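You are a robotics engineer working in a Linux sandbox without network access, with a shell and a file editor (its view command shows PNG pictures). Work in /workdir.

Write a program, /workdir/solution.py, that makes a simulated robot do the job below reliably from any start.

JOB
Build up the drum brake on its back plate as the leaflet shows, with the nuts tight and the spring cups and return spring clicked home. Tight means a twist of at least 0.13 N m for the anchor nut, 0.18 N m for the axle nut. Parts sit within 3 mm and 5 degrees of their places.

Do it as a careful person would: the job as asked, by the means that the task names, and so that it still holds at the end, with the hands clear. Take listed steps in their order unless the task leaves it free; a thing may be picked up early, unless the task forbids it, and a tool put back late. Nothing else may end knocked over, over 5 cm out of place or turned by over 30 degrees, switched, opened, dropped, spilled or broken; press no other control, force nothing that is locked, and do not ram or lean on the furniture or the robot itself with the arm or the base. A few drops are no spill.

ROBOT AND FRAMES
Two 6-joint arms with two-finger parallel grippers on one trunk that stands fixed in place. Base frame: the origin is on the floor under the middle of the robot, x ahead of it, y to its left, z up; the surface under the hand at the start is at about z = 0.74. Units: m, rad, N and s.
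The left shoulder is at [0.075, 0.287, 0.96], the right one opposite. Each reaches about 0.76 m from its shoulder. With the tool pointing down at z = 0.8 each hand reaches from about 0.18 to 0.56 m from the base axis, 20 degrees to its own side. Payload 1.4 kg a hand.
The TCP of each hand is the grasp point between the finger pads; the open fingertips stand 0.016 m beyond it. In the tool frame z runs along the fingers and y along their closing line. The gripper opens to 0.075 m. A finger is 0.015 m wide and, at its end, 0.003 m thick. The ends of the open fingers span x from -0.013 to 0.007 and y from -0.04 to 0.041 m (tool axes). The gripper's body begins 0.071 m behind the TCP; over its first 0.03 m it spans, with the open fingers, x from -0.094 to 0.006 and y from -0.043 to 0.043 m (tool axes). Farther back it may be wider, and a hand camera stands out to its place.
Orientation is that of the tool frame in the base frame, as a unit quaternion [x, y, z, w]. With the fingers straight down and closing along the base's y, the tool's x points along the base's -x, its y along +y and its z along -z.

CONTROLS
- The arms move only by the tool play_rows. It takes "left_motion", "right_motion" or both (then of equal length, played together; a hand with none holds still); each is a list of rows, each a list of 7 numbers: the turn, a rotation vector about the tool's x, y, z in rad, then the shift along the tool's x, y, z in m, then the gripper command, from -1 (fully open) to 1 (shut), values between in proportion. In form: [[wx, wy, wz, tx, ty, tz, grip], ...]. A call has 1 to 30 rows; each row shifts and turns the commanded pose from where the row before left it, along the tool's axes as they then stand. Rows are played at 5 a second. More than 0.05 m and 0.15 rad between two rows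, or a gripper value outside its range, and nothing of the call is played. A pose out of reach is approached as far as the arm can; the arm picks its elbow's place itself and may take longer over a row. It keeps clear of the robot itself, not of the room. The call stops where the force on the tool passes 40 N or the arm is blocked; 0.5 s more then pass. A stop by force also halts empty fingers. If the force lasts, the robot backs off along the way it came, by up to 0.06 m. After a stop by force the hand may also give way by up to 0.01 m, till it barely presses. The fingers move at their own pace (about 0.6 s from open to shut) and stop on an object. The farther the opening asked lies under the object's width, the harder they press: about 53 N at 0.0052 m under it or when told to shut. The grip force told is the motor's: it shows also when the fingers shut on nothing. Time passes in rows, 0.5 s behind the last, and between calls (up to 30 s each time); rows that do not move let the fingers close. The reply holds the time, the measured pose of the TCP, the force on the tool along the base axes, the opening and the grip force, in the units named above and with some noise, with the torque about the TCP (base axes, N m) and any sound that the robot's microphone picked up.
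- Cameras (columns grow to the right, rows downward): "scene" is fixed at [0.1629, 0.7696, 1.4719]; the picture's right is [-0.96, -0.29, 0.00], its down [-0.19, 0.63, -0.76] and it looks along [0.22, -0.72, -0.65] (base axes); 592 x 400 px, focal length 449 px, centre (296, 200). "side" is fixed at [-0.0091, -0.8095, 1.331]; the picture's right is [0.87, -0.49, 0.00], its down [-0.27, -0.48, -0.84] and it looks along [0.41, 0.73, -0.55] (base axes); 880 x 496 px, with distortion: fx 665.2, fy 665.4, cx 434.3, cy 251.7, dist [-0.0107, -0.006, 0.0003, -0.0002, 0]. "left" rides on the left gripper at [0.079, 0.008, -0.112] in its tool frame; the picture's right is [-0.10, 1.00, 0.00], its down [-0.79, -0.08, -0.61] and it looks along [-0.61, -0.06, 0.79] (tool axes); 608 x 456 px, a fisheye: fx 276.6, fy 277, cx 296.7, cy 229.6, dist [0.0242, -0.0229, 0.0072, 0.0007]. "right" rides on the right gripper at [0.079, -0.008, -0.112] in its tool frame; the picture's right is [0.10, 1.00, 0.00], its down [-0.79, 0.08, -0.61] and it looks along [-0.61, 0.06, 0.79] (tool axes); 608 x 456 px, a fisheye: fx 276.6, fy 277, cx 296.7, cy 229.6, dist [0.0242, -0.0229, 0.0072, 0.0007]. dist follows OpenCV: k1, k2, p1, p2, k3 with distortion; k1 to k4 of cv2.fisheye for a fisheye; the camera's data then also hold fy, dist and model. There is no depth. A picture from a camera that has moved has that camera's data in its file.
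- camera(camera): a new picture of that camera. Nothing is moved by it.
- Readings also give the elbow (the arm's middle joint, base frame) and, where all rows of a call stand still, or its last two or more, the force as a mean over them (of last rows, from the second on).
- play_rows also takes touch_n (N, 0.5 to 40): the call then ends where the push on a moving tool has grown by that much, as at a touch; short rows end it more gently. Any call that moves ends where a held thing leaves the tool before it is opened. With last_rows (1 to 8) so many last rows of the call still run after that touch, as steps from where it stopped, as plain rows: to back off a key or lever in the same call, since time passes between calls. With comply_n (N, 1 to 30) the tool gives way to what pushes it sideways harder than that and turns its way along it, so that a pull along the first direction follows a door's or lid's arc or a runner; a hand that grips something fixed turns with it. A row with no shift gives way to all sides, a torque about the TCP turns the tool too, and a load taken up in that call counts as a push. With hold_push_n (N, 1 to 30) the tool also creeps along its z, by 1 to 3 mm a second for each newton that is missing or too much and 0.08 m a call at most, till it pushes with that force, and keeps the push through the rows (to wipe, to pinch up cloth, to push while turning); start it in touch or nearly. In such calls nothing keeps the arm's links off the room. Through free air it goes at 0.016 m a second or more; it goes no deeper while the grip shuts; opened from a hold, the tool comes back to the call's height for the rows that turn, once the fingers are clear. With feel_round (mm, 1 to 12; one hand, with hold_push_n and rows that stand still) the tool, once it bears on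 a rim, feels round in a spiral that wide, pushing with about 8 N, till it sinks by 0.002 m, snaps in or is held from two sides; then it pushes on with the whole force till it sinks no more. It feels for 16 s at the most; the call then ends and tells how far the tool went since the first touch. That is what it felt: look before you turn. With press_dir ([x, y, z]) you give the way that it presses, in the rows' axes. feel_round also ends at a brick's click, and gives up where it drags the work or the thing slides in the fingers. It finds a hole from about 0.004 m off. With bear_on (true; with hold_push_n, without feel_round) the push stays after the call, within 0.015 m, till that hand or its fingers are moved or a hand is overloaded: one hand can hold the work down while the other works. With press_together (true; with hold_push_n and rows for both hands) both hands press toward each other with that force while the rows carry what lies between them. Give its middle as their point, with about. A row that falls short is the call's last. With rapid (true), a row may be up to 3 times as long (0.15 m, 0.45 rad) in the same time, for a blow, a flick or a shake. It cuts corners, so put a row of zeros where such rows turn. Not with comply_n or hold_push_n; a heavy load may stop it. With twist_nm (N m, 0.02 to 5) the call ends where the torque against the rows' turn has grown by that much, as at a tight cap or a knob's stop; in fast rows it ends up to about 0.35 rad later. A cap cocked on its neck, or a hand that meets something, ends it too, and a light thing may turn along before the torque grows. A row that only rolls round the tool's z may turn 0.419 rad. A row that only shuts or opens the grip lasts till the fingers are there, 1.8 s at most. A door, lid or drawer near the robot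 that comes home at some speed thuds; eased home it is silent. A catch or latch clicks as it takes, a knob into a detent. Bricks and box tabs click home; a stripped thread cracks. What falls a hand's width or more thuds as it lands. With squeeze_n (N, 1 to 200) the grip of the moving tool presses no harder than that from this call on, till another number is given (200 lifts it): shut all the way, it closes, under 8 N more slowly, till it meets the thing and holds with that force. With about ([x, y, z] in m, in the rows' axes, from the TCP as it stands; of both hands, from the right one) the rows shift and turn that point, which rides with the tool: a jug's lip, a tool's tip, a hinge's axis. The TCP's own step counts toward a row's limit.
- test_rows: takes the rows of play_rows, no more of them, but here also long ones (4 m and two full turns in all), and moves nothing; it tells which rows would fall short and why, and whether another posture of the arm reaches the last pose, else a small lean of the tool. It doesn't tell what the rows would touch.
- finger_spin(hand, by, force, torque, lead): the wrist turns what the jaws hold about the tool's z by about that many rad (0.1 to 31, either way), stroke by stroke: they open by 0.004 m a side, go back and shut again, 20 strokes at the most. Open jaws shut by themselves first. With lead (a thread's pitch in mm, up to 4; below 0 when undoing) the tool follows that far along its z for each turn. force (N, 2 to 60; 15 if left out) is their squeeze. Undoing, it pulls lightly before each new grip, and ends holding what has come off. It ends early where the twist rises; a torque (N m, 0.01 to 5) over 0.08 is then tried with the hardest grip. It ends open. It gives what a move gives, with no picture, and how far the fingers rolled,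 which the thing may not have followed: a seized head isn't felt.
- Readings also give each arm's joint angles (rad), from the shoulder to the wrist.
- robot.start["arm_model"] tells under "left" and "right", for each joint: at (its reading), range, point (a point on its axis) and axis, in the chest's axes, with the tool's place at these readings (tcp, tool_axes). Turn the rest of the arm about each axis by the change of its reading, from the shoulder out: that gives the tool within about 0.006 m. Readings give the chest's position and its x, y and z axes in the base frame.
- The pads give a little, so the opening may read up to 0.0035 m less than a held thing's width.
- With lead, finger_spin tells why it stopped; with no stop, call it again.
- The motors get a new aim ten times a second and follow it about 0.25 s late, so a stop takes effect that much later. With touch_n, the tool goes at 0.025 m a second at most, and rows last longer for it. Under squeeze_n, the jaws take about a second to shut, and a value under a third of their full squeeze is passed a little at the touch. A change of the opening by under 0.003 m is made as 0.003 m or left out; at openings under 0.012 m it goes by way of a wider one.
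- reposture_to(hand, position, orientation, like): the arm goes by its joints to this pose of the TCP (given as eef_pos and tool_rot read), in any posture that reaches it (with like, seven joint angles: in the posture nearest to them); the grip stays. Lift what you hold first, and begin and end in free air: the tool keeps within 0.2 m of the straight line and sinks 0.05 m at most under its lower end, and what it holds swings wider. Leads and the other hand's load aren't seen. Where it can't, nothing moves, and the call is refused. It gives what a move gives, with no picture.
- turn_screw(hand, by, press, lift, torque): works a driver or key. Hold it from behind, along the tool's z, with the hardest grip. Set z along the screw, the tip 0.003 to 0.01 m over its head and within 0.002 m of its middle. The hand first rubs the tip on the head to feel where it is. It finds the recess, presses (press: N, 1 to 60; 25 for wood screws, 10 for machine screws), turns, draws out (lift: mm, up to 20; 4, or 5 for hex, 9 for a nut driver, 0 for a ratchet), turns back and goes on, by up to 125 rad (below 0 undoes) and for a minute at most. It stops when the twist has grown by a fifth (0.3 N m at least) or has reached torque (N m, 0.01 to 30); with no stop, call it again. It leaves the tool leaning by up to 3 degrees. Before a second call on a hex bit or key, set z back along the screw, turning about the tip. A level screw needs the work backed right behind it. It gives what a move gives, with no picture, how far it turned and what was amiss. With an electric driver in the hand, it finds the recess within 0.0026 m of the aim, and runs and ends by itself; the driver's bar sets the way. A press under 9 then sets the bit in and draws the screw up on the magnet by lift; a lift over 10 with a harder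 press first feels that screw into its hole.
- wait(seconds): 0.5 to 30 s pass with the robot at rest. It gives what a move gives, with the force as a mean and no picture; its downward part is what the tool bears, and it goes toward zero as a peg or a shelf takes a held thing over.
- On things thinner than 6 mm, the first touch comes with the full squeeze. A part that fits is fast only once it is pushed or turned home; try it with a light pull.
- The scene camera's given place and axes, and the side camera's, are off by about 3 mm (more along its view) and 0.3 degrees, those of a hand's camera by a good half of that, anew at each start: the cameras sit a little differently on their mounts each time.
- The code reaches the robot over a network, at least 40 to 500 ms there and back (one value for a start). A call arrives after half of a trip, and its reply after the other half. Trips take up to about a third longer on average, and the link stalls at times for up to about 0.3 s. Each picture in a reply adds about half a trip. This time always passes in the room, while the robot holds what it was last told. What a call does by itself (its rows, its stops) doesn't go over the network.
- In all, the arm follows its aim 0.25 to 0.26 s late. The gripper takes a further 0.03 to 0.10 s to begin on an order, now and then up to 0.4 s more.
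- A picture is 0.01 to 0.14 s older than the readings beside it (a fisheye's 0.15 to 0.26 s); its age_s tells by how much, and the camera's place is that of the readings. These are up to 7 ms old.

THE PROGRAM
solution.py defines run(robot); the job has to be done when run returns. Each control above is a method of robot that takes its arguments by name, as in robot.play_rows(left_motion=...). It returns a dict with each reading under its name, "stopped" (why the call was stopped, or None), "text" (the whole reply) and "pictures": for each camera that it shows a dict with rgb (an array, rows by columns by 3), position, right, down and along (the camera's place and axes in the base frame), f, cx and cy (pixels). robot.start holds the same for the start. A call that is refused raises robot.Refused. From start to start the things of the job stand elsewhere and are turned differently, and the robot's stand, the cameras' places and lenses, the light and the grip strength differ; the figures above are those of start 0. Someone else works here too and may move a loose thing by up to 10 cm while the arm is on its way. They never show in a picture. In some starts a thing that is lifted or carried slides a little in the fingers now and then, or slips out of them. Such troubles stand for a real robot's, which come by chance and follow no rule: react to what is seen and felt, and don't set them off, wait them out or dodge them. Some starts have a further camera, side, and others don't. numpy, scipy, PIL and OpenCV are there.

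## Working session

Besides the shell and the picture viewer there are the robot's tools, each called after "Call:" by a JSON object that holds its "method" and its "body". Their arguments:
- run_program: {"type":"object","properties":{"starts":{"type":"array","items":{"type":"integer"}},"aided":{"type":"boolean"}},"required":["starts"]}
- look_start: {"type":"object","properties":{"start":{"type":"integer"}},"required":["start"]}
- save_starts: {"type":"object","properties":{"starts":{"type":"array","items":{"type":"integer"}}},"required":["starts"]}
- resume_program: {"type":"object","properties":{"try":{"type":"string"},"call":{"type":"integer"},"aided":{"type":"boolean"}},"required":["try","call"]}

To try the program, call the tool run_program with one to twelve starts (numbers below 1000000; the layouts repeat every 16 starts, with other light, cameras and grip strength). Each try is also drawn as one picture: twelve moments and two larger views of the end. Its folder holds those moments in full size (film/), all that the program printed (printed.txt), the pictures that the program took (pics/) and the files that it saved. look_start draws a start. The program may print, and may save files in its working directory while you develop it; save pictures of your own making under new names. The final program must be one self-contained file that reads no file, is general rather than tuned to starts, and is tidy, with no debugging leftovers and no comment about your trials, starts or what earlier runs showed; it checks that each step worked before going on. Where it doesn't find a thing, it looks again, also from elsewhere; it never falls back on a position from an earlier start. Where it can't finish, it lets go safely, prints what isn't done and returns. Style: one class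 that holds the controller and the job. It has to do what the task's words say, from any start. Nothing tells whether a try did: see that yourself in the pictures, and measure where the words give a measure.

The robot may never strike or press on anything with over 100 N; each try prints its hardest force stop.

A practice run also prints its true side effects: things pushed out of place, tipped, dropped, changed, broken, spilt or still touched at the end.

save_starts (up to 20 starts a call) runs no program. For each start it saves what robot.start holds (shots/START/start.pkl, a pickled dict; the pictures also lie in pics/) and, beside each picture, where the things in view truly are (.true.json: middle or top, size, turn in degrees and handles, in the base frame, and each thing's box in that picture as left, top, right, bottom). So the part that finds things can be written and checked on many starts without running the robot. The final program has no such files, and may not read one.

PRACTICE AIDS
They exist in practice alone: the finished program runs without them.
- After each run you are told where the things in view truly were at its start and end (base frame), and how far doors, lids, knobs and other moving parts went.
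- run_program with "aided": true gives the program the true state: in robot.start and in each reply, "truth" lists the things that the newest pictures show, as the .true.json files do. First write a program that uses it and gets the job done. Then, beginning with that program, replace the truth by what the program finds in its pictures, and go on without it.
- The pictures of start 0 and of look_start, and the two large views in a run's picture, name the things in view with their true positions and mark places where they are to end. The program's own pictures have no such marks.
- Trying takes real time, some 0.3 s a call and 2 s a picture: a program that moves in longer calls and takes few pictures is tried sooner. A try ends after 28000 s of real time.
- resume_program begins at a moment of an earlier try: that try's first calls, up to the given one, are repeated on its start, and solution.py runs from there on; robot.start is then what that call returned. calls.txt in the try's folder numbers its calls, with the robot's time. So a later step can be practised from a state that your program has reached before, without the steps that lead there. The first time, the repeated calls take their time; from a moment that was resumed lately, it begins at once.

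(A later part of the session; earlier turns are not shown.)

Call:
{"method": "run_program", "body": {"starts": [96,97,100,101,102,103,104,105,106,108,109,110], "aided": true}}

```text
start 96: the program ran to its end; ended at 3056 s after 1053 calls; force stops 1, the hardest at 41 N; side effects: none; picture: runs/026_start96/film.png
truly, at the start (base frame, m): anchor bush middle [0.504, 0.201, 0.762], turned -19.0 degrees; left trailer brakeshoe middle [0.464, 0.313, 0.769], turned -90.0 degrees; cam roller middle [0.361, 0.126, 0.751], turned 5.0 degrees; blue steady spring middle [0.43, 0.175, 0.759], turned -90.0 degrees; anchor bush middle [0.513, -0.274, 0.762], turned 94.0 degrees; right trailer brakeshoe middle [0.465, -0.363, 0.769], turned -90.0 degrees; cam roller middle [0.548, -0.254, 0.759], turned 8.0 degrees; blue steady spring middle [0.43, -0.225, 0.759], turned -90.0 degrees; flanged cam bush middle [0.441, 0.405, 0.75], turned -48.0 degrees; brake camshaft middle [0.465, 0.27, 0.777], turned -90.0 degrees; anchor link middle [0.322, 0.193, 0.762], turned -90.0 degrees; alloy hub middle [0.274, -0.383, 0.778], turned -166.0 degrees; black axle washer middle [0.295, -0.24, 0.762], turned -90.0 degrees; spring cup middle [0.295, 0.355, 0.756], turned 170.0 degrees; anchor nut middle [0.231, -0.068, 0.745], turned -168.0 degrees; spring cup middle [0.52, -0.161, 0.744], turned 62.0 degrees
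truly, at the end (base frame, m): anchor bush middle [0.325, -0.001, 0.8], turned -82.0 degrees; left trailer brakeshoe middle [0.404, 0.036, 0.807], turned -90.0 degrees; cam roller middle [0.486, -0.047, 0.816], turned 156.0 degrees; blue steady spring middle [0.404, 0.064, 0.816], turned -120.0 degrees; anchor bush middle [0.324, -0.049, 0.8], turned 173.0 degrees; right trailer brakeshoe middle [0.404, -0.086, 0.807], turned -90.0 degrees; cam roller middle [0.486, -0.003, 0.816], turned 173.0 degrees; blue steady spring middle [0.404, -0.113, 0.816], turned -61.0 degrees; flanged cam bush middle [0.487, -0.025, 0.788], turned -112.0 degrees; brake camshaft middle [0.487, -0.024, 0.8], turned -90.0 degrees; anchor link middle [0.325, -0.026, 0.812], turned 89.0 degrees; alloy hub middle [0.405, -0.025, 0.842], turned -107.0 degrees; black axle washer middle [0.405, -0.025, 0.87], turned -47.0 degrees; spring cup middle [0.405, -0.113, 0.828], turned 170.0 degrees; anchor nut middle [0.325, -0.001, 0.819], turned 107.0 degrees; spring cup middle [0.405, 0.063, 0.828], turned -8.0 degrees

start 97: the program ran to its end; ended at 2984 s after 1067 calls; force stops 1, the hardest at 40 N; side effects: none; picture: runs/026_start97/film.png
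truly, at the start (base frame, m): anchor bush middle [0.274, 0.209, 0.75], turned -126.0 degrees; left trailer brakeshoe middle [0.582, 0.321, 0.763], turned -132.0 degrees; cam roller middle [0.513, 0.123, 0.747], turned 142.0 degrees; blue steady spring middle [0.48, 0.175, 0.759], turned -90.0 degrees; anchor bush middle [0.304, -0.116, 0.75], turned 6.0 degrees; right trailer brakeshoe middle [0.515, -0.363, 0.769], turned -90.0 degrees; cam roller middle [0.261, -0.298, 0.747], turned 74.0 degrees; blue steady spring middle [0.48, -0.225, 0.759], turned -90.0 degrees; flanged cam bush middle [0.371, 0.441, 0.75], turned 110.0 degrees; brake camshaft middle [0.435, 0.399, 0.765], turned -55.0 degrees; anchor link middle [0.372, 0.193, 0.762], turned -90.0 degrees; alloy hub middle [0.345, -0.365, 0.778], turned -90.0 degrees; black axle washer middle [0.345, -0.24, 0.762], turned -90.0 degrees; spring cup middle [0.438, 0.139, 0.756], turned -113.0 degrees; anchor nut middle [0.299, 0.087, 0.745], turned 20.0 degrees; spring cup middle [0.333, -0.199, 0.756], turned 175.0 degrees
truly, at the end (base frame, m): anchor bush middle [0.375, -0.002, 0.8], turned 158.0 degrees; left trailer brakeshoe middle [0.453, 0.037, 0.807], turned -89.0 degrees; cam roller middle [0.535, -0.045, 0.816], turned 160.0 degrees; blue steady spring middle [0.455, 0.062, 0.816], turned -118.0 degrees; anchor bush middle [0.374, -0.049, 0.8], turned 24.0 degrees; right trailer brakeshoe middle [0.454, -0.085, 0.807], turned -89.0 degrees; cam roller middle [0.536, -0.001, 0.816], turned 75.0 degrees; blue steady spring middle [0.455, -0.113, 0.816], turned -76.0 degrees; flanged cam bush middle [0.537, -0.024, 0.788], turned 52.0 degrees; brake camshaft middle [0.537, -0.024, 0.8], turned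 -90.0 degrees; anchor link middle [0.374, -0.025, 0.812], turned -90.0 degrees; alloy hub middle [0.454, -0.025, 0.842], turned -45.0 degrees; black axle washer middle [0.454, -0.026, 0.87], turned -62.0 degrees; spring cup middle [0.454, 0.063, 0.828], turned -113.0 degrees; anchor nut middle [0.375, -0.049, 0.819], turned 6.0 degrees; spring cup middle [0.455, -0.113, 0.828], turned -170.0 degrees

start 100: the program ran to its end; ended at 4655 s after 1639 calls; force stops 2, the hardest at 40 N; side effects: none; picture: runs/026_start100/film.png
truly, at the start (base frame, m): anchor bush middle [0.415, 0.129, 0.75], turned -57.0 degrees; left trailer brakeshoe middle [0.664, 0.263, 0.769], turned -90.0 degrees; cam roller middle [0.675, 0.132, 0.759], turned -53.0 degrees; blue steady spring middle [0.63, 0.125, 0.759], turned -90.0 degrees; anchor bush middle [0.45, -0.264, 0.762], turned -2.0 degrees; right trailer brakeshoe middle [0.665, -0.413, 0.769], turned -90.0 degrees; cam roller middle [0.56, -0.274, 0.759], turned 68.0 degrees; blue steady spring middle [0.63, -0.275, 0.759], turned -90.0 degrees; flanged cam bush middle [0.537, 0.369, 0.75], turned -179.0 degrees; brake camshaft middle [0.424, 0.211, 0.765], turned 180.0 degrees; anchor link middle [0.522, 0.143, 0.762], turned -90.0 degrees; alloy hub middle [0.462, -0.431, 0.778], turned -136.0 degrees; black axle washer middle [0.495, -0.29, 0.762], turned -90.0 degrees; spring cup middle [0.726, 0.154, 0.756], turned 157.0 degrees; anchor nut middle [0.415, 0.252, 0.745], turned -91.0 degrees; spring cup middle [0.449, -0.16, 0.744], turned -22.0 degrees
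truly, at the end (base frame, m): anchor bush middle [0.525, -0.05, 0.8], turned -67.0 degrees; left trailer brakeshoe middle [0.605, -0.014, 0.807], turned -90.0 degrees; cam roller middle [0.686, -0.099, 0.816], turned -91.0 degrees; blue steady spring middle [0.603, -0.161, 0.816], turned 178.0 degrees; anchor bush middle [0.525, -0.098, 0.8], turned 21.0 degrees; right trailer brakeshoe middle [0.603, -0.136, 0.807], turned -91.0 degrees; cam roller middle [0.687, -0.053, 0.816], turned 80.0 degrees; blue steady spring middle [0.607, 0.012, 0.816], turned -76.0 degrees; flanged cam bush middle [0.687, -0.075, 0.788], turned 141.0 degrees; brake camshaft middle [0.687, -0.075, 0.8], turned 118.0 degrees; anchor link middle [0.524, -0.075, 0.812], turned -91.0 degrees; alloy hub middle [0.605, -0.074, 0.842], turned -90.0 degrees; black axle washer middle [0.604, -0.075, 0.87], turned 170.0 degrees; spring cup middle [0.604, -0.163, 0.828], turned 141.0 degrees; anchor nut middle [0.524, -0.098, 0.819], turned -144.0 degrees; spring cup middle [0.605, 0.013, 0.828], turned 92.0 degrees
too long

start 101: the program ran to its end; ended at 3751 s after 1230 calls; force stops 1, the hardest at 40 N; side effects: none; picture: runs/026_start101/film.png
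truly, at the start (base frame, m): anchor bush middle [0.587, 0.166, 0.762], turned -86.0 degrees; left trailer brakeshoe middle [0.564, 0.263, 0.769], turned -90.0 degrees; cam roller middle [0.593, 0.128, 0.759], turned -55.0 degrees; blue steady spring middle [0.53, 0.125, 0.759], turned -90.0 degrees; anchor bush middle [0.419, -0.217, 0.749], turned 2.0 degrees; right trailer brakeshoe middle [0.56, -0.412, 0.769], turned -88.0 degrees; cam roller middle [0.69, -0.326, 0.747], turned -80.0 degrees; blue steady spring middle [0.521, -0.275, 0.759], turned -88.0 degrees; flanged cam bush middle [0.501, 0.361, 0.75], turned 171.0 degrees; brake camshaft middle [0.496, 0.069, 0.765], turned 53.0 degrees; anchor link middle [0.422, 0.143, 0.762], turned -90.0 degrees; alloy hub middle [0.391, -0.419, 0.778], turned -88.0 degrees; black axle washer middle [0.387, -0.294, 0.762], turned -88.0 degrees; spring cup middle [0.349, 0.044, 0.744], turned -157.0 degrees; anchor nut middle [0.346, -0.022, 0.745], turned 30.0 degrees; spring cup middle [0.436, -0.273, 0.756], turned -175.0 degrees
truly, at the end (base frame, m): anchor bush middle [0.425, -0.051, 0.8], turned -128.0 degrees; left trailer brakeshoe middle [0.505, -0.014, 0.807], turned -91.0 degrees; cam roller middle [0.587, -0.054, 0.816], turned -116.0 degrees; blue steady spring middle [0.505, -0.161, 0.816], turned -133.0 degrees; anchor bush middle [0.425, -0.098, 0.8], turned 8.0 degrees; right trailer brakeshoe middle [0.504, -0.136, 0.807], turned -91.0 degrees; cam roller middle [0.587, -0.099, 0.816], turned -34.0 degrees; blue steady spring middle [0.504, 0.011, 0.816], turned -60.0 degrees; flanged cam bush middle [0.587, -0.074, 0.788], turned 51.0 degrees; brake camshaft middle [0.588, -0.074, 0.8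], turned 90.0 degrees; anchor link middle [0.424, -0.075, 0.812], turned -91.0 degrees; alloy hub middle [0.505, -0.075, 0.842], turned -42.0 degrees; black axle washer middle [0.505, -0.076, 0.87], turned 31.0 degrees; spring cup middle [0.505, 0.013, 0.828], turned -141.0 degrees; anchor nut middle [0.425, -0.051, 0.819], turned -13.0 degrees; spring cup middle [0.505, -0.163, 0.828], turned -144.0 degrees

start 102: the program ran to its end; ended at 3349 s after 1163 calls; force stops 0; side effects: none; picture: runs/026_start102/film.png
truly, at the start (base frame, m): anchor bush middle [0.499, 0.175, 0.762], turned 105.0 degrees; left trailer brakeshoe middle [0.514, 0.263, 0.769], turned -90.0 degrees; cam roller middle [0.635, 0.276, 0.747], turned 171.0 degrees; blue steady spring middle [0.48, 0.125, 0.759], turned -90.0 degrees; anchor bush middle [0.589, -0.314, 0.762], turned -4.0 degrees; right trailer brakeshoe middle [0.502, -0.424, 0.769], turned -91.0 degrees; cam roller middle [0.348, -0.246, 0.759], turned 71.0 degrees; blue steady spring middle [0.47, -0.285, 0.759], turned -91.0 degrees; flanged cam bush middle [0.367, 0.342, 0.75], turned 95.0 degrees; brake camshaft middle [0.302, -0.001, 0.765], turned 174.0 degrees; anchor link middle [0.372, 0.143, 0.762], turned -90.0 degrees; alloy hub middle [0.312, -0.391, 0.778], turned -160.0 degrees; black axle washer middle [0.335, -0.298, 0.762], turned -91.0 degrees; spring cup middle [0.335, 0.167, 0.756], turned 72.0 degrees; anchor nut middle [0.567, 0.358, 0.745], turned 123.0 degrees; spring cup middle [0.523, -0.225, 0.744], turned 11.0 degrees
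truly, at the end (base frame, m): anchor bush middle [0.375, -0.098, 0.8], turned 53.0 degrees; left trailer brakeshoe middle [0.453, -0.013, 0.807], turned -90.0 degrees; cam roller middle [0.535, -0.052, 0.816], turned 95.0 degrees; blue steady spring middle [0.454, 0.015, 0.816], turned -105.0 degrees; anchor bush middle [0.374, -0.051, 0.8], turned 22.0 degrees; right trailer brakeshoe middle [0.455, -0.135, 0.807], turned -90.0 degrees; cam roller middle [0.538, -0.097, 0.816], turned 147.0 degrees; blue steady spring middle [0.454, -0.162, 0.816], turned -75.0 degrees; flanged cam bush middle [0.537, -0.074, 0.788], turned -38.0 degrees; brake camshaft middle [0.537, -0.074, 0.8], turned 89.0 degrees; anchor link middle [0.374, -0.074, 0.812], turned -90.0 degrees; alloy hub middle [0.454, -0.075, 0.842], turned -114.0 degrees; black axle washer middle [0.454, -0.075, 0.87], turned 29.0 degrees; spring cup middle [0.455, 0.013, 0.828], turned 74.0 degrees; anchor nut middle [0.375, -0.051, 0.819], turned 53.0 degrees; spring cup middle [0.455, -0.163, 0.828], turned 66.0 degrees

start 103: the program ran to its end; ended at 3654 s after 1242 calls; force stops 1, the hardest at 40 N; side effects: none; picture: runs/026_start103/film.png
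truly, at the start (base frame, m): anchor bush middle [0.605, 0.342, 0.75], turned -107.0 degrees; left trailer brakeshoe middle [0.586, 0.227, 0.77], turned 91.0 degrees; cam roller middle [0.625, 0.127, 0.759], turned -171.0 degrees; blue steady spring middle [0.53, 0.125, 0.759], turned -90.0 degrees; anchor bush middle [0.617, -0.25, 0.762], turned -178.0 degrees; right trailer brakeshoe middle [0.565, -0.413, 0.769], turned -90.0 degrees; cam roller middle [0.329, -0.27, 0.752], turned 127.0 degrees; blue steady spring middle [0.53, -0.275, 0.759], turned -90.0 degrees; flanged cam bush middle [0.413, 0.248, 0.762], turned -19.0 degrees; brake camshaft middle [0.343, -0.045, 0.765], turned -75.0 degrees; anchor link middle [0.422, 0.143, 0.762], turned -90.0 degrees; alloy hub middle [0.395, -0.415, 0.778], turned -90.0 degrees; black axle washer middle [0.395, -0.29, 0.762], turned -90.0 degrees; spring cup middle [0.324, 0.208, 0.744], turned 158.0 degrees; anchor nut middle [0.497, 0.4, 0.745], turned 180.0 degrees; spring cup middle [0.4, -0.223, 0.744], turned 82.0 degrees
truly, at the end (base frame, m): anchor bush middle [0.425, -0.051, 0.8], turned 142.0 degrees; left trailer brakeshoe middle [0.505, -0.014, 0.807], turned -90.0 degrees; cam roller middle [0.587, -0.053, 0.816], turned -172.0 degrees; blue steady spring middle [0.505, 0.013, 0.816], turned -74.0 degrees; anchor bush middle [0.425, -0.099, 0.8], turned -156.0 degrees; right trailer brakeshoe middle [0.504, -0.136, 0.807], turned -90.0 degrees; cam roller middle [0.586, -0.097, 0.816], turned 24.0 degrees; blue steady spring middle [0.505, -0.162, 0.816], turned -46.0 degrees; flanged cam bush middle [0.587, -0.074, 0.788], turned -24.0 degrees; brake camshaft middle [0.587, -0.074, 0.8],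 turned 89.0 degrees; anchor link middle [0.425, -0.075, 0.812], turned -90.0 degrees; alloy hub middle [0.505, -0.074, 0.842], turned -45.0 degrees; black axle washer middle [0.504, -0.075, 0.87], turned 29.0 degrees; spring cup middle [0.505, 0.013, 0.828], turned 142.0 degrees; anchor nut middle [0.425, -0.099, 0.819], turned 94.0 degrees; spring cup middle [0.505, -0.163, 0.828], turned 7.0 degrees

start 104: the program ran to its end; ended at 4238 s after 1464 calls; force stops 6, the hardest at 40 N; side effects: none; picture: runs/026_start104/film.png
truly, at the start (base frame, m): anchor bush middle [0.594, 0.188, 0.762], turned 91.0 degrees; left trailer brakeshoe middle [0.564, 0.263, 0.769], turned -90.0 degrees; cam roller middle [0.439, 0.341, 0.747], turned -39.0 degrees; blue steady spring middle [0.53, 0.125, 0.759], turned -90.0 degrees; anchor bush middle [0.372, -0.21, 0.749], turned -2.0 degrees; right trailer brakeshoe middle [0.542, -0.412, 0.769], turned -91.0 degrees; cam roller middle [0.521, -0.215, 0.75], turned 178.0 degrees; blue steady spring middle [0.51, -0.274, 0.759], turned -91.0 degrees; flanged cam bush middle [0.404, 0.259, 0.762], turned -80.0 degrees; brake camshaft middle [0.58, 0.12, 0.777], turned 174.0 degrees; anchor link middle [0.422, 0.143, 0.762], turned -90.0 degrees; alloy hub middle [0.373, -0.412, 0.778], turned -91.0 degrees; black axle washer middle [0.375, -0.287, 0.762], turned -91.0 degrees; spring cup middle [0.347, -0.065, 0.744], turned 16.0 degrees; anchor nut middle [0.578, 0.38, 0.745], turned -89.0 degrees; spring cup middle [0.397, -0.335, 0.756], turned 54.0 degrees
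truly, at the end (base frame, m): anchor bush middle [0.425, -0.051, 0.8], turned 82.0 degrees; left trailer brakeshoe middle [0.503, -0.014, 0.807], turned -90.0 degrees; cam roller middle [0.463, -0.103, 0.801], turned 102.0 degrees; blue steady spring middle [0.504, 0.013, 0.816], turned -132.0 degrees; anchor bush middle [0.425, -0.099, 0.8], turned 83.0 degrees; right trailer brakeshoe middle [0.506, -0.136, 0.807], turned -90.0 degrees; cam roller middle [0.61, -0.04, 0.797], turned 69.0 degrees; blue steady spring middle [0.504, -0.164, 0.816], turned -75.0 degrees; flanged cam bush middle [0.586, -0.075, 0.788], turned -156.0 degrees; brake camshaft middle [0.586, -0.075, 0.8], turned -99.0 degrees; anchor link middle [0.424, -0.074, 0.812], turned -91.0 degrees; alloy hub middle [0.373, -0.412, 0.778], turned -91.0 degrees; black axle washer middle [0.375, -0.287, 0.762], turned -91.0 degrees; spring cup middle [0.347, -0.065, 0.744], turned 16.0 degrees; anchor nut middle [0.425, -0.099, 0.819], turned -132.0 degrees; spring cup middle [0.397, -0.335, 0.756], turned 54.0 degrees
failed 6 roller
failed 7 roller
too long

start 105: the program ran to its end; ended at 3974 s after 1325 calls; force stops 0; side effects: none; picture: runs/026_start105/film.png
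truly, at the start (base frame, m): anchor bush middle [0.614, 0.165, 0.749], turned 0.0 degrees; left trailer brakeshoe middle [0.564, 0.363, 0.769], turned -90.0 degrees; cam roller middle [0.559, 0.277, 0.759], turned -83.0 degrees; blue steady spring middle [0.53, 0.225, 0.759], turned -90.0 degrees; anchor bush middle [0.518, -0.11, 0.749], turned 0.0 degrees; right trailer brakeshoe middle [0.565, -0.313, 0.769], turned -90.0 degrees; cam roller middle [0.631, -0.114, 0.75], turned 1.0 degrees; blue steady spring middle [0.53, -0.175, 0.759], turned -90.0 degrees; flanged cam bush middle [0.346, 0.168, 0.75], turned 76.0 degrees; brake camshaft middle [0.578, 0.462, 0.765], turned -147.0 degrees; anchor link middle [0.422, 0.243, 0.762], turned -90.0 degrees; alloy hub middle [0.395, -0.315, 0.778], turned -90.0 degrees; black axle washer middle [0.395, -0.19, 0.762], turned -90.0 degrees; spring cup middle [0.363, 0.333, 0.756], turned 177.0 degrees; anchor nut middle [0.51, 0.462, 0.745], turned 92.0 degrees; spring cup middle [0.312, -0.281, 0.744], turned 172.0 degrees
truly, at the end (base frame, m): anchor bush middle [0.425, 0.001, 0.8], turned 40.0 degrees; left trailer brakeshoe middle [0.504, 0.087, 0.807], turned -89.0 degrees; cam roller middle [0.587, 0.049, 0.816], turned -160.0 degrees; blue steady spring middle [0.505, 0.112, 0.816], turned -102.0 degrees; anchor bush middle [0.425, 0.049, 0.8], turned -173.0 degrees; right trailer brakeshoe middle [0.504, -0.037, 0.807], turned -91.0 degrees; cam roller middle [0.588, 0.001, 0.816], turned -142.0 degrees; blue steady spring middle [0.504, -0.065, 0.816], turned 58.0 degrees; flanged cam bush middle [0.587, 0.025, 0.788], turned 148.0 degrees; brake camshaft middle [0.586, 0.025, 0.8], turned -89.0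 degrees; anchor link middle [0.424, 0.026, 0.812], turned 90.0 degrees; alloy hub middle [0.504, 0.025, 0.842], turned -61.0 degrees; black axle washer middle [0.504, 0.026, 0.87], turned -60.0 degrees; spring cup middle [0.505, -0.063, 0.828], turned 132.0 degrees; anchor nut middle [0.425, 0.001, 0.819], turned 34.0 degrees; spring cup middle [0.505, 0.113, 0.829], turned -139.0 degrees
solution.py:1579: RuntimeWarning: invalid value encountered in arccos
  if not part.seen and (near is None or np.linalg.norm(self.middle(part) - near) < ROAMING): self.note("stock", part.kind, self.middle(part), np.arccos(min(1, part.pose[2, 2])) / DEG, {k: round(float(v), 2) for k, v in part.odds.items()})  #dev

start 106: the program ran to its end; ended at 3844 s after 1281 calls; force stops 2, the hardest at 40 N; side effects: none; picture: runs/026_start106/film.png
truly, at the start (base frame, m): anchor bush middle [0.406, -0.029, 0.75], turned 171.0 degrees; left trailer brakeshoe middle [0.601, 0.261, 0.769], turned -90.0 degrees; cam roller middle [0.626, 0.345, 0.747], turned -113.0 degrees; blue steady spring middle [0.565, 0.123, 0.759], turned -90.0 degrees; anchor bush middle [0.603, -0.327, 0.762], turned 99.0 degrees; right trailer brakeshoe middle [0.611, -0.407, 0.769], turned -89.0 degrees; cam roller middle [0.516, -0.268, 0.759], turned 39.0 degrees; blue steady spring middle [0.575, -0.269, 0.759], turned -89.0 degrees; flanged cam bush middle [0.436, 0.273, 0.762], turned -127.0 degrees; brake camshaft middle [0.674, 0.116, 0.777], turned -167.0 degrees; anchor link middle [0.457, 0.142, 0.762], turned -90.0 degrees; alloy hub middle [0.442, -0.41, 0.778], turned -89.0 degrees; black axle washer middle [0.441, -0.285, 0.762], turned -89.0 degrees; spring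 cup middle [0.444, 0.382, 0.744], turned 74.0 degrees; anchor nut middle [0.372, -0.018, 0.745], turned -6.0 degrees; spring cup middle [0.381, -0.093, 0.744], turned 112.0 degrees
truly, at the end (base frame, m): anchor bush middle [0.475, -0.051, 0.8], turned -142.0 degrees; left trailer brakeshoe middle [0.554, -0.014, 0.807], turned -90.0 degrees; cam roller middle [0.637, -0.098, 0.816], turned -129.0 degrees; blue steady spring middle [0.556, 0.013, 0.816], turned -90.0 degrees; anchor bush middle [0.475, -0.099, 0.8], turned 129.0 degrees; right trailer brakeshoe middle [0.555, -0.137, 0.807], turned -91.0 degrees; cam roller middle [0.637, -0.053, 0.816], turned 112.0 degrees; blue steady spring middle [0.553, -0.162, 0.816], turned -89.0 degrees; flanged cam bush middle [0.637, -0.074, 0.788], turned -82.0 degrees; brake camshaft middle [0.637, -0.075, 0.8], turned 90.0 degrees; anchor link middle [0.475, -0.074, 0.812], turned -90.0 degrees; alloy hub middle [0.554, -0.075, 0.842], turned -41.0 degrees; black axle washer middle [0.555, -0.076, 0.87], turned -85.0 degrees; spring cup middle [0.555, -0.163, 0.828], turned 29.0 degrees; anchor nut middle [0.475, -0.051, 0.819], turned -1.0 degrees; spring cup middle [0.555, 0.013, 0.828], turned 112.0 degrees

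start 108: the program ran to its end; ended at 1623 s after 541 calls; force stops 1, the hardest at 40 N; side effects: none; picture: runs/026_start108/film.png
truly, at the start (base frame, m): anchor bush middle [0.612, 0.184, 0.762], turned 90.0 degrees; left trailer brakeshoe middle [0.514, 0.263, 0.769], turned -90.0 degrees; cam roller middle [0.581, 0.073, 0.75], turned 179.0 degrees; blue steady spring middle [0.48, 0.125, 0.759], turned -90.0 degrees; anchor bush middle [0.558, -0.34, 0.762], turned 120.0 degrees; right trailer brakeshoe middle [0.506, -0.418, 0.769], turned -90.0 degrees; cam roller middle [0.572, -0.247, 0.759], turned 12.0 degrees; blue steady spring middle [0.473, -0.28, 0.759], turned -90.0 degrees; flanged cam bush middle [0.348, 0.362, 0.756], turned 6.0 degrees; brake camshaft middle [0.515, 0.22, 0.777], turned -90.0 degrees; anchor link middle [0.372, 0.143, 0.762], turned -90.0 degrees; alloy hub middle [0.34, -0.437, 0.778], turned -78.0 degrees; black axle washer middle [0.337, -0.294, 0.762], turned -90.0 degrees; spring cup middle [0.265, 0.258, 0.744], turned 31.0 degrees; anchor nut middle [0.496, 0.056, 0.745], turned 39.0 degrees; spring cup middle [0.518, -0.336, 0.756], turned 117.0 degrees
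truly, at the end (base frame, m): anchor bush middle [0.375, -0.099, 0.8], turned 68.0 degrees; left trailer brakeshoe middle [0.454, -0.015, 0.807], turned -90.0 degrees; cam roller middle [0.581, 0.073, 0.75], turned 179.0 degrees; blue steady spring middle [0.48, 0.125, 0.759], turned -90.0 degrees; anchor bush middle [0.375, -0.051, 0.8], turned 172.0 degrees; right trailer brakeshoe middle [0.454, -0.137, 0.807], turned -91.0 degrees; cam roller middle [0.537, -0.054, 0.816], turned 43.0 degrees; blue steady spring middle [0.473, -0.28, 0.759], turned -90.0 degrees; flanged cam bush middle [0.537, -0.075, 0.788], turned 43.0 degrees; brake camshaft middle [0.639, -0.138, 0.749], turned -53.0 degrees; anchor link middle [0.372, 0.143, 0.762], turned -90.0 degrees; alloy hub middle [0.34, -0.437, 0.778], turned -78.0 degrees; black axle washer middle [0.337, -0.294, 0.762], turned -90.0 degrees; spring cup middle [0.265, 0.258, 0.744], turned 31.0 degrees; anchor nut middle [0.496, 0.056, 0.745], turned 39.0 degrees; spring cup middle [0.518, -0.336, 0.756], turned 117.0 degrees
failed 5 camshaft
rt in self.mounted if part.kind == "camshaft"), []
                      ~~~~^^^^^^^^^^^^^^^^^^^^^^^^^^^^^^^^^^^^^^^^^^^^^^^^^^^^^^^^^^
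StopIteration

start 109: the program ran to its end; ended at 4238 s after 1479 calls; force stops 0; side effects: none; picture: runs/026_start109/film.png
truly, at the start (base frame, m): anchor bush middle [0.474, 0.373, 0.762], turned 146.0 degrees; left trailer brakeshoe middle [0.614, 0.313, 0.769], turned -90.0 degrees; cam roller middle [0.744, 0.299, 0.747], turned 73.0 degrees; blue steady spring middle [0.58, 0.175, 0.759], turned -90.0 degrees; anchor bush middle [0.369, -0.175, 0.75], turned 96.0 degrees; right trailer brakeshoe middle [0.615, -0.363, 0.769], turned -90.0 degrees; cam roller middle [0.664, -0.255, 0.759], turned 180.0 degrees; blue steady spring middle [0.58, -0.225, 0.759], turned -90.0 degrees; flanged cam bush middle [0.414, 0.085, 0.75], turned -1.0 degrees; brake camshaft middle [0.482, 0.282, 0.777], turned -116.0 degrees; anchor link middle [0.472, 0.193, 0.762], turned -90.0 degrees; alloy hub middle [0.407, -0.385, 0.778], turned -53.0 degrees; black axle washer middle [0.445, -0.24, 0.762], turned -90.0 degrees; spring cup middle [0.619, 0.228, 0.756], turned -105.0 degrees; anchor nut middle [0.407, 0.447, 0.745], turned -132.0 degrees; spring cup middle [0.384, -0.023, 0.744], turned -14.0 degrees
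truly, at the end (base frame, m): anchor bush middle [0.474, -0.049, 0.8], turned 38.0 degrees; left trailer brakeshoe middle [0.553, 0.037, 0.807], turned -90.0 degrees; cam roller middle [0.744, 0.299, 0.747], turned 73.0 degrees; blue steady spring middle [0.554, 0.064, 0.816], turned -72.0 degrees; anchor bush middle [0.474, -0.001, 0.8], turned 112.0 degrees; right trailer brakeshoe middle [0.553, -0.086, 0.807], turned -90.0 degrees; cam roller middle [0.636, -0.002, 0.816], turned -134.0 degrees; blue steady spring middle [0.552, -0.112, 0.816], turned -106.0 degrees; flanged cam bush middle [0.636, -0.024, 0.788], turned 68.0 degrees; brake camshaft middle [0.636, -0.024, 0.8], turned 90.0 degrees; anchor link middle [0.474, -0.025, 0.812], turned -91.0 degrees; alloy hub middle [0.554, -0.025, 0.842], turned -8.0 degrees; black axle washer middle [0.445, -0.24, 0.762], turned -90.0 degrees; spring cup middle [0.554, 0.063, 0.828], turned -135.0 degrees; anchor nut middle [0.474, -0.049, 0.819], turned 169.0 degrees; spring cup middle [0.554, -0.113, 0.828], turned -43.0 degrees
failed 7 roller
too long

start 110: the program ran to its end; ended at 4141 s after 1451 calls; force stops 3, the hardest at 40 N; side effects: none; picture: runs/026_start110/film.png
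truly, at the start (base frame, m): anchor bush middle [0.489, 0.346, 0.749], turned -180.0 degrees; left trailer brakeshoe middle [0.614, 0.263, 0.769], turned -90.0 degrees; cam roller middle [0.662, 0.17, 0.759], turned 86.0 degrees; blue steady spring middle [0.58, 0.125, 0.759], turned -90.0 degrees; anchor bush middle [0.41, -0.256, 0.762], turned -145.0 degrees; right trailer brakeshoe middle [0.595, -0.426, 0.769], turned -90.0 degrees; cam roller middle [0.484, -0.258, 0.759], turned 108.0 degrees; blue steady spring middle [0.56, -0.288, 0.759], turned -90.0 degrees; flanged cam bush middle [0.611, 0.368, 0.75], turned 161.0 degrees; brake camshaft middle [0.478, 0.387, 0.765], turned 117.0 degrees; anchor link middle [0.472, 0.143, 0.762], turned -90.0 degrees; alloy hub middle [0.425, -0.429, 0.778], turned -90.0 degrees; black axle washer middle [0.425, -0.304, 0.762], turned -90.0 degrees; spring cup middle [0.403, 0.193, 0.756], turned 156.0 degrees; anchor nut middle [0.751, 0.287, 0.745], turned 18.0 degrees; spring cup middle [0.394, -0.151, 0.744], turned -121.0 degrees
truly, at the end (base frame, m): anchor bush middle [0.475, -0.098, 0.8], turned -81.0 degrees; left trailer brakeshoe middle [0.555, -0.015, 0.807], turned -90.0 degrees; cam roller middle [0.637, -0.099, 0.816], turned 91.0 degrees; blue steady spring middle [0.555, 0.013, 0.816], turned -132.0 degrees; anchor bush middle [0.475, -0.051, 0.8], turned -99.0 degrees; right trailer brakeshoe middle [0.554, -0.137, 0.807], turned -91.0 degrees; cam roller middle [0.637, -0.054, 0.816], turned 167.0 degrees; blue steady spring middle [0.553, -0.165, 0.816], turned -87.0 degrees; brake camshaft middle [0.636, -0.075, 0.8], turned 90.0 degrees; anchor link middle [0.474, -0.075, 0.812], turned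 -91.0 degrees; alloy hub middle [0.554, -0.075, 0.842], turned -45.0 degrees; black axle washer middle [0.554, -0.076, 0.87], turned -135.0 degrees; spring cup middle [0.554, -0.163, 0.828], turned 111.0 degrees; anchor nut middle [0.474, -0.099, 0.819], turned -27.0 degrees; spring cup middle [0.555, 0.013, 0.828], turned -90.0 degrees; anchor nut middle [0.475, -0.051, 0.819], turned -82.0 degrees
failed 18 axle nut
```

```bash
cd /workdir; ls runs/ | tail -14; for s in 96 97 100 101 102 103 104 105 106 108 109 110; do echo "== $s"; grep RESULT runs/026_start$s/log.txt | cut -c1-110 | awk '{printf "%s | ", $0} END {print ""}' | sed 's/RESULT//g' | cut -c1-1400; done
```

```text
024_start84
025_start84
026_start100
026_start101
026_start102
026_start103
026_start104
026_start105
026_start106
026_start108
026_start109
026_start110
026_start96
026_start97
== 96
85 230 597  0 anchor bush True 117 | 120 325 672  1 anchor bush True 95.1 | 154 416 756  2 cam bush True 91 | 188 511 844  3 left shoe True 94.6 | 222 604 939  4 right shoe True 93.4 | 263 713 1032  5 camshaft True 108 | 299 807 1124  6 roller True 94.5 | 370 1027 1312  7 roller True 220 | 412 1135 1416  8 link True 108 | 550 1569 1890  9 anchor nut True 434 | 670 1937 2301  10 anchor nut True 368 | 703 2025 2384  11 steady spring True 88 | 737 2117 2472  12 steady spring True 92.6 | 787 2261 2606  13 cup True 144 | 815 2338 2689  14 cup True 76.9 | 849 2440 2797  15 return spring True 102 | 896 2568 2967  16 hub True 128 | 926 2643 3058  17 washer True 75.1 | 1049 3041 3639  18 axle nut True 398 | 
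== 97
87 235 608  0 anchor bush True 108 | 129 355 711  1 anchor bush True 120 | 159 434 786  2 cam bush True 78.8 | 196 534 885  3 left shoe True 101 | 230 626 975  4 right shoe True 91.8 | 268 723 1069  5 camshaft True 96.3 | 324 876 1217  6 roller True 153 | 360 972 1319  7 roller True 96.6 | 390 1045 1398  8 link True 72.3 | 515 1432 1812  9 anchor nut True 387 | 645 1832 2261  10 anchor nut True 401 | 677 1916 2355  11 steady spring True 83.3 | 714 2018 2453  12 steady spring True 102 | 740 2086 2532  13 cup True 68.7 | 769 2160 2620  14 cup True 74 | 825 2315 2770  15 return spring True 155 | 873 2447 2957  16 hub True 132 | 903 2521 3057  17 washer True 74.2 | 1063 2970 3690  18 axle nut True 449 | 
== 100
89 244 613  0 anchor bush True 117 | 118 317 688  1 anchor bush True 72.6 | 179 491 838  2 cam bush True 174 | 219 605 952  3 left shoe True 114 | 257 711 1046  4 right shoe True 106 | 307 838 1159  5 camshaft True 128 | 352 967 1325  6 roller True 129 | 455 1301 1727  7 roller True 334 | 513 1460 1872  8 link True 159 | 730 2078 2521  9 anchor nut True 618 | 900 2548 3038  10 anchor nut True 471 | 935 2639 3134  11 steady spring True 90.7 | 1017 2876 3375  12 steady spring True 237 | 1175 3332 3975  13 cup True 456 | 1257 3565 4244  14 cup True 233 | 1382 3914 4736  15 return spring True 348 | 1429 4044 4936  16 hub True 130 | 1461 4125 5040  17 washer True 81.1 | 1635 4640 5867  18 axle nut True 515 | 
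== 101
89 255 593  0 anchor bush True 137 | 175 489 869  1 anchor bush True 234 | 219 623 985  2 cam bush True 134 | 296 856 1191  3 left shoe True 233 | 331 958 1288  4 right shoe True 102 | 390 1138 1453  5 camshaft True 180 | 431 1258 1566  6 roller True 120 | 468 1359 1668  7 roller True 101 | 522 1529 1869  8 link True 170 | 648 1944 2310  9 anchor nut True 414 | 795 2418 2888  10 anchor nut True 475 | 835 2540 3019  11 steady spring True 122 | 878 2670 3160  12 steady spring True 130 | 906 2753 3258  13 cup True 82.9 | 931 2824 3345  14 cup True 71.1 | 988 3006 3551  15 return spring True 182 | 1034 3140 3719  16 hub True 134 | 1067 3236 3837  17 washer True 95.6 | 1226 3735 4458  18 axle nut True 499 | 
== 102
91 259 622  0 anchor bush True 116 | 125 350 702  1 anchor bush True 91 | 162 459 800  2 cam bush True 110 | 201 577 903  3 left shoe True 117 | 237 679 995  4 right shoe True 103 | 276 787 1095  5 camshaft True 108 | 318 904 1204  6 roller True 116 | 357 1012 1315  7 roller True 108 | 392 1108 1409  8 link True 96.2 | 526 1540 1836  9 anchor nut True 432 | 647 1915 2246  10 anchor nut True 375 | 693 2054 2380  11 steady spring True 139 | 726 2143 2460  12 steady spring True 88.8 | 752 2211 2533  13 cup True 68 | 803 2361 2671  14 cup True 150 | 863 2544 2856  15 return spring True 184 | 911 2681 3052  16 hub True 136 | 955 2804 3209  17 washer True 123 | 1159 3335 3894  18 axle nut True 531 | 
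== 103
101 286 644  0 anchor bush True 143 | 138 391 730  1 anchor bush True 105 | 180 511 829  2 cam bush True 120 | 249 721 995  3 left shoe True 210 | 287 834 1098  4 right shoe True 113 | 353 1032 1282  5 camshaft True 198 | 392 1140 1386  6 roller True 108 | 434 1261 1501  7 roller True 121 | 500 1447 1637  8 link True 186 | 636 1870 2058  9 anchor nut True 423 | 766 2278 2494  10 anchor nut True 408 | 808 2400 2618  11 steady spring True 122 | 851 2524 2747  12 steady spring True 125 | 906 2678 2924  13 cup True 153 | 940 2774 3026  14 cup True 96.6 | 981 2902 3146  15 return spring True 128 | 1032 3050 3355  16 hub True 148 | 1068 3151 3484  17 washer True 100 | 1238 3640 4041  18 axle nut True 489 | 
== 104
89 249 641  0 anchor bush True 120 | 135 378 755  1 anchor bush True 129 | 214 576 965  2 cam bush True 198 | 295 815 1185  3 left shoe True 239 | 377 1024 1441  4 right shoe True 210 | 438 1198 1596  5 camshaft True 174 | 947 2708 3355  6 roller False 1510 | 1095 3104 3775  7 roller False 397 | 1125 3184 3867  8 link True 79.1 | 1243 3562 4291  9 anchor nut True 378 | 1381 3997 4750  10 anchor nut True 436 | 1423 4119 4871  11 steady spring True 122 | 1460 4224 4969  12 steady spring True 104 | 
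== 105
98 279 661  0 anchor bush True 138 | 164 481 834  1 anchor bush True 202 | 195 563 909  2 cam bush True 81.7 | 234 676 1007  3 left shoe True 113 | 273 786 1106  4 right shoe True 110 | 315 900 1210  5 camshaft True 114 | 353 1004 1314  6 roller True 104 | 454 1353 1694  7 roller True 349 | 488 1446 1785  8 link True 92.4 | 625 1869 2233  9 anchor nut True 423 | 749 2258 2688  10 anchor nut True 389 | 800 2403 2840  11 steady spring True 145 | 837 2507 2947  12 steady spring True 104 | 868 2596 3037  13 cup True 89.2 | 895 2675 3111  14 cup True 79.1 | 1066 3231 3939  15 return spring True 555 | 1114 3366 4117  16 hub True 136 | 1148 3456 4221  17 washer True 90 | 1321 3961 4791  18 axle nut True 505 | 
== 106
87 239 692  0 anchor bush True 123 | 120 330 779  1 anchor bush True 91.4 | 159 444 872  2 cam bush True 114 | 199 561 975  3 left shoe True 117 | 244 707 1121  4 right shoe True 146 | 315 914 1291  5 camshaft True 207 | 428 1241 1568  6 roller True 327 | 490 1426 1719  7 roller True 185 | 524 1517 1802  8 link True 91.1 | 651 1930 2250  9 anchor nut True 412 | 778 2341 2738  10 anchor nut True 411 | 813 2436 2837  11 steady spring True 95.1 | 858 2571 2990  12 steady spring True 136 | 891 2667 3097  13 cup True 95.3 | 922 2755 3187  14 cup True 88 | 1000 3010 3556  15 return spring True 255 | 1048 3149 3764  16 hub True 139 | 1080 3236 3874  17 washer True 87.6 | 1277 3830 4662  18 axle nut True 593 | 
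== 108
86 245 591  0 anchor bush True 121 | 122 350 684  1 anchor bush True 105 | 204 614 919  2 cam bush True 264 | 237 712 1011  3 left shoe True 97.1 | 274 819 1107  4 right shoe True 108 | 514 1545 1867  5 camshaft False 726 |     s.note('=====',i,p.kind); t=s.reply['time_s']; ok=s.mount(p); ok and p.kind in ROUND_THE_CAM and s.note('S | 
== 109
86 229 613  0 anchor bush True 107 | 121 324 709  1 anchor bush True 94.4 | 192 541 905  2 cam bush True 217 | 229 642 1008  3 left shoe True 101 | 266 743 1111  4 right shoe True 101 | 485 1436 1688  5 camshaft True 693 | 544 1613 1868  6 roller True 178 | 692 1939 2163  7 roller False 326 | 724 2020 2240  8 link True 80.3 | 959 2683 3023  9 anchor nut True 663 | 1169 3326 3892  10 anchor nut True 643 | 1201 3405 3984  11 steady spring True 78.8 | 1237 3501 4077  12 steady spring True 95.9 | 1264 3580 4150  13 cup True 78.9 | 1288 3648 4218  14 cup True 68.3 | 1426 4086 4688  15 return spring True 438 | 1475 4222 4864  16 hub True 136 | 
== 110
94 257 621  0 anchor bush True 117 | 134 370 739  1 anchor bush True 113 | 193 529 898  2 cam bush True 159 | 234 644 1006  3 left shoe True 115 | 278 772 1118  4 right shoe True 128 | 390 1091 1373  5 camshaft True 320 | 518 1486 1724  6 roller True 395 | 685 1992 2373  7 roller True 506 | 729 2115 2492  8 link True 123 | 866 2540 2957  9 anchor nut True 425 | 1004 2971 3486  10 anchor nut True 431 | 1061 3137 3736  11 steady spring True 166 | 1141 3371 4074  12 steady spring True 234 | 1175 3467 4180  13 cup True 95.6 | 1212 3573 4279  14 cup True 106 | 1272 3756 4449  15 return spring True 183 | 1319 3886 4618  16 hub True 130 | 1351 3967 4710  17 washer True 80.4 | 1447 4123 4852  18 axle nut False 156 | 
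```

```bash
cd /workdir; cat tools/sec.sh; cat exp/full.py; wc -l src/*
```

```text
sec () 
{ 
    sed -n "/===== $2 /,/RESULT $2 /p" runs/${R:-021}_start$1/log.txt | grep -v -E " (settle|sight|route|large|CHECKPOINT|board|calibrated) " | cut -d' ' -f1,4- | cut -c1-${W:-190}
}
def audit(s):
    T=s.things() or []
    for i,p in enumerate(s.places()):
        s.note('FINAL',i,p.kind); s.tr(s.middle(s.body(p.kind,p.pose)),.012)
def job(s,first=0):
    for i,p in enumerate(s.places()):
        if i<first: continue
        s.note('=====',i,p.kind); t=s.reply['time_s']; ok=s.mount(p); ok and p.kind in ROUND_THE_CAM and s.note('SQUARE',s.square_cam()); s.note('RESULT',i,p.kind,ok,s.reply['time_s']-t); s.checkpoint(); s.dump()
        if not ok: print('failed',i,p.kind)
        if not ok and i in (0,1,3,4,16): break
        if s.reply['time_s']>4200: print('too long'); break
    s.clear_hands()
    for h in s.hands:
        if s.approach(h,s.body('hub',s.plate.pose),1): s.locate(h); audit(s); s.park(h); break
def experiment(s):
    s.tag='survey'; V=s.get_bearings(); s.find_boards(V,s.edge_maps(V)); s.take_stock(V,LARGE); V=None; s.checkpoint()
    job(s)
    16 src/00_head.py
   150 src/05_class.py
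   170 src/10_geom.py
    60 src/15_shapes.py
   156 src/20_vision.py
   136 src/25_stain.py
   219 src/30_arm.py
   124 src/40_calib.py
   206 src/50_move.py
   323 src/60_find.py
   184 src/65_stock.py
   243 src/70_plan.py
   316 src/80_handle.py
   140 src/85_fasten.py
    50 src/87_cam.py
   168 src/90_job.py
     4 src/99_run.py
  2665 total
```

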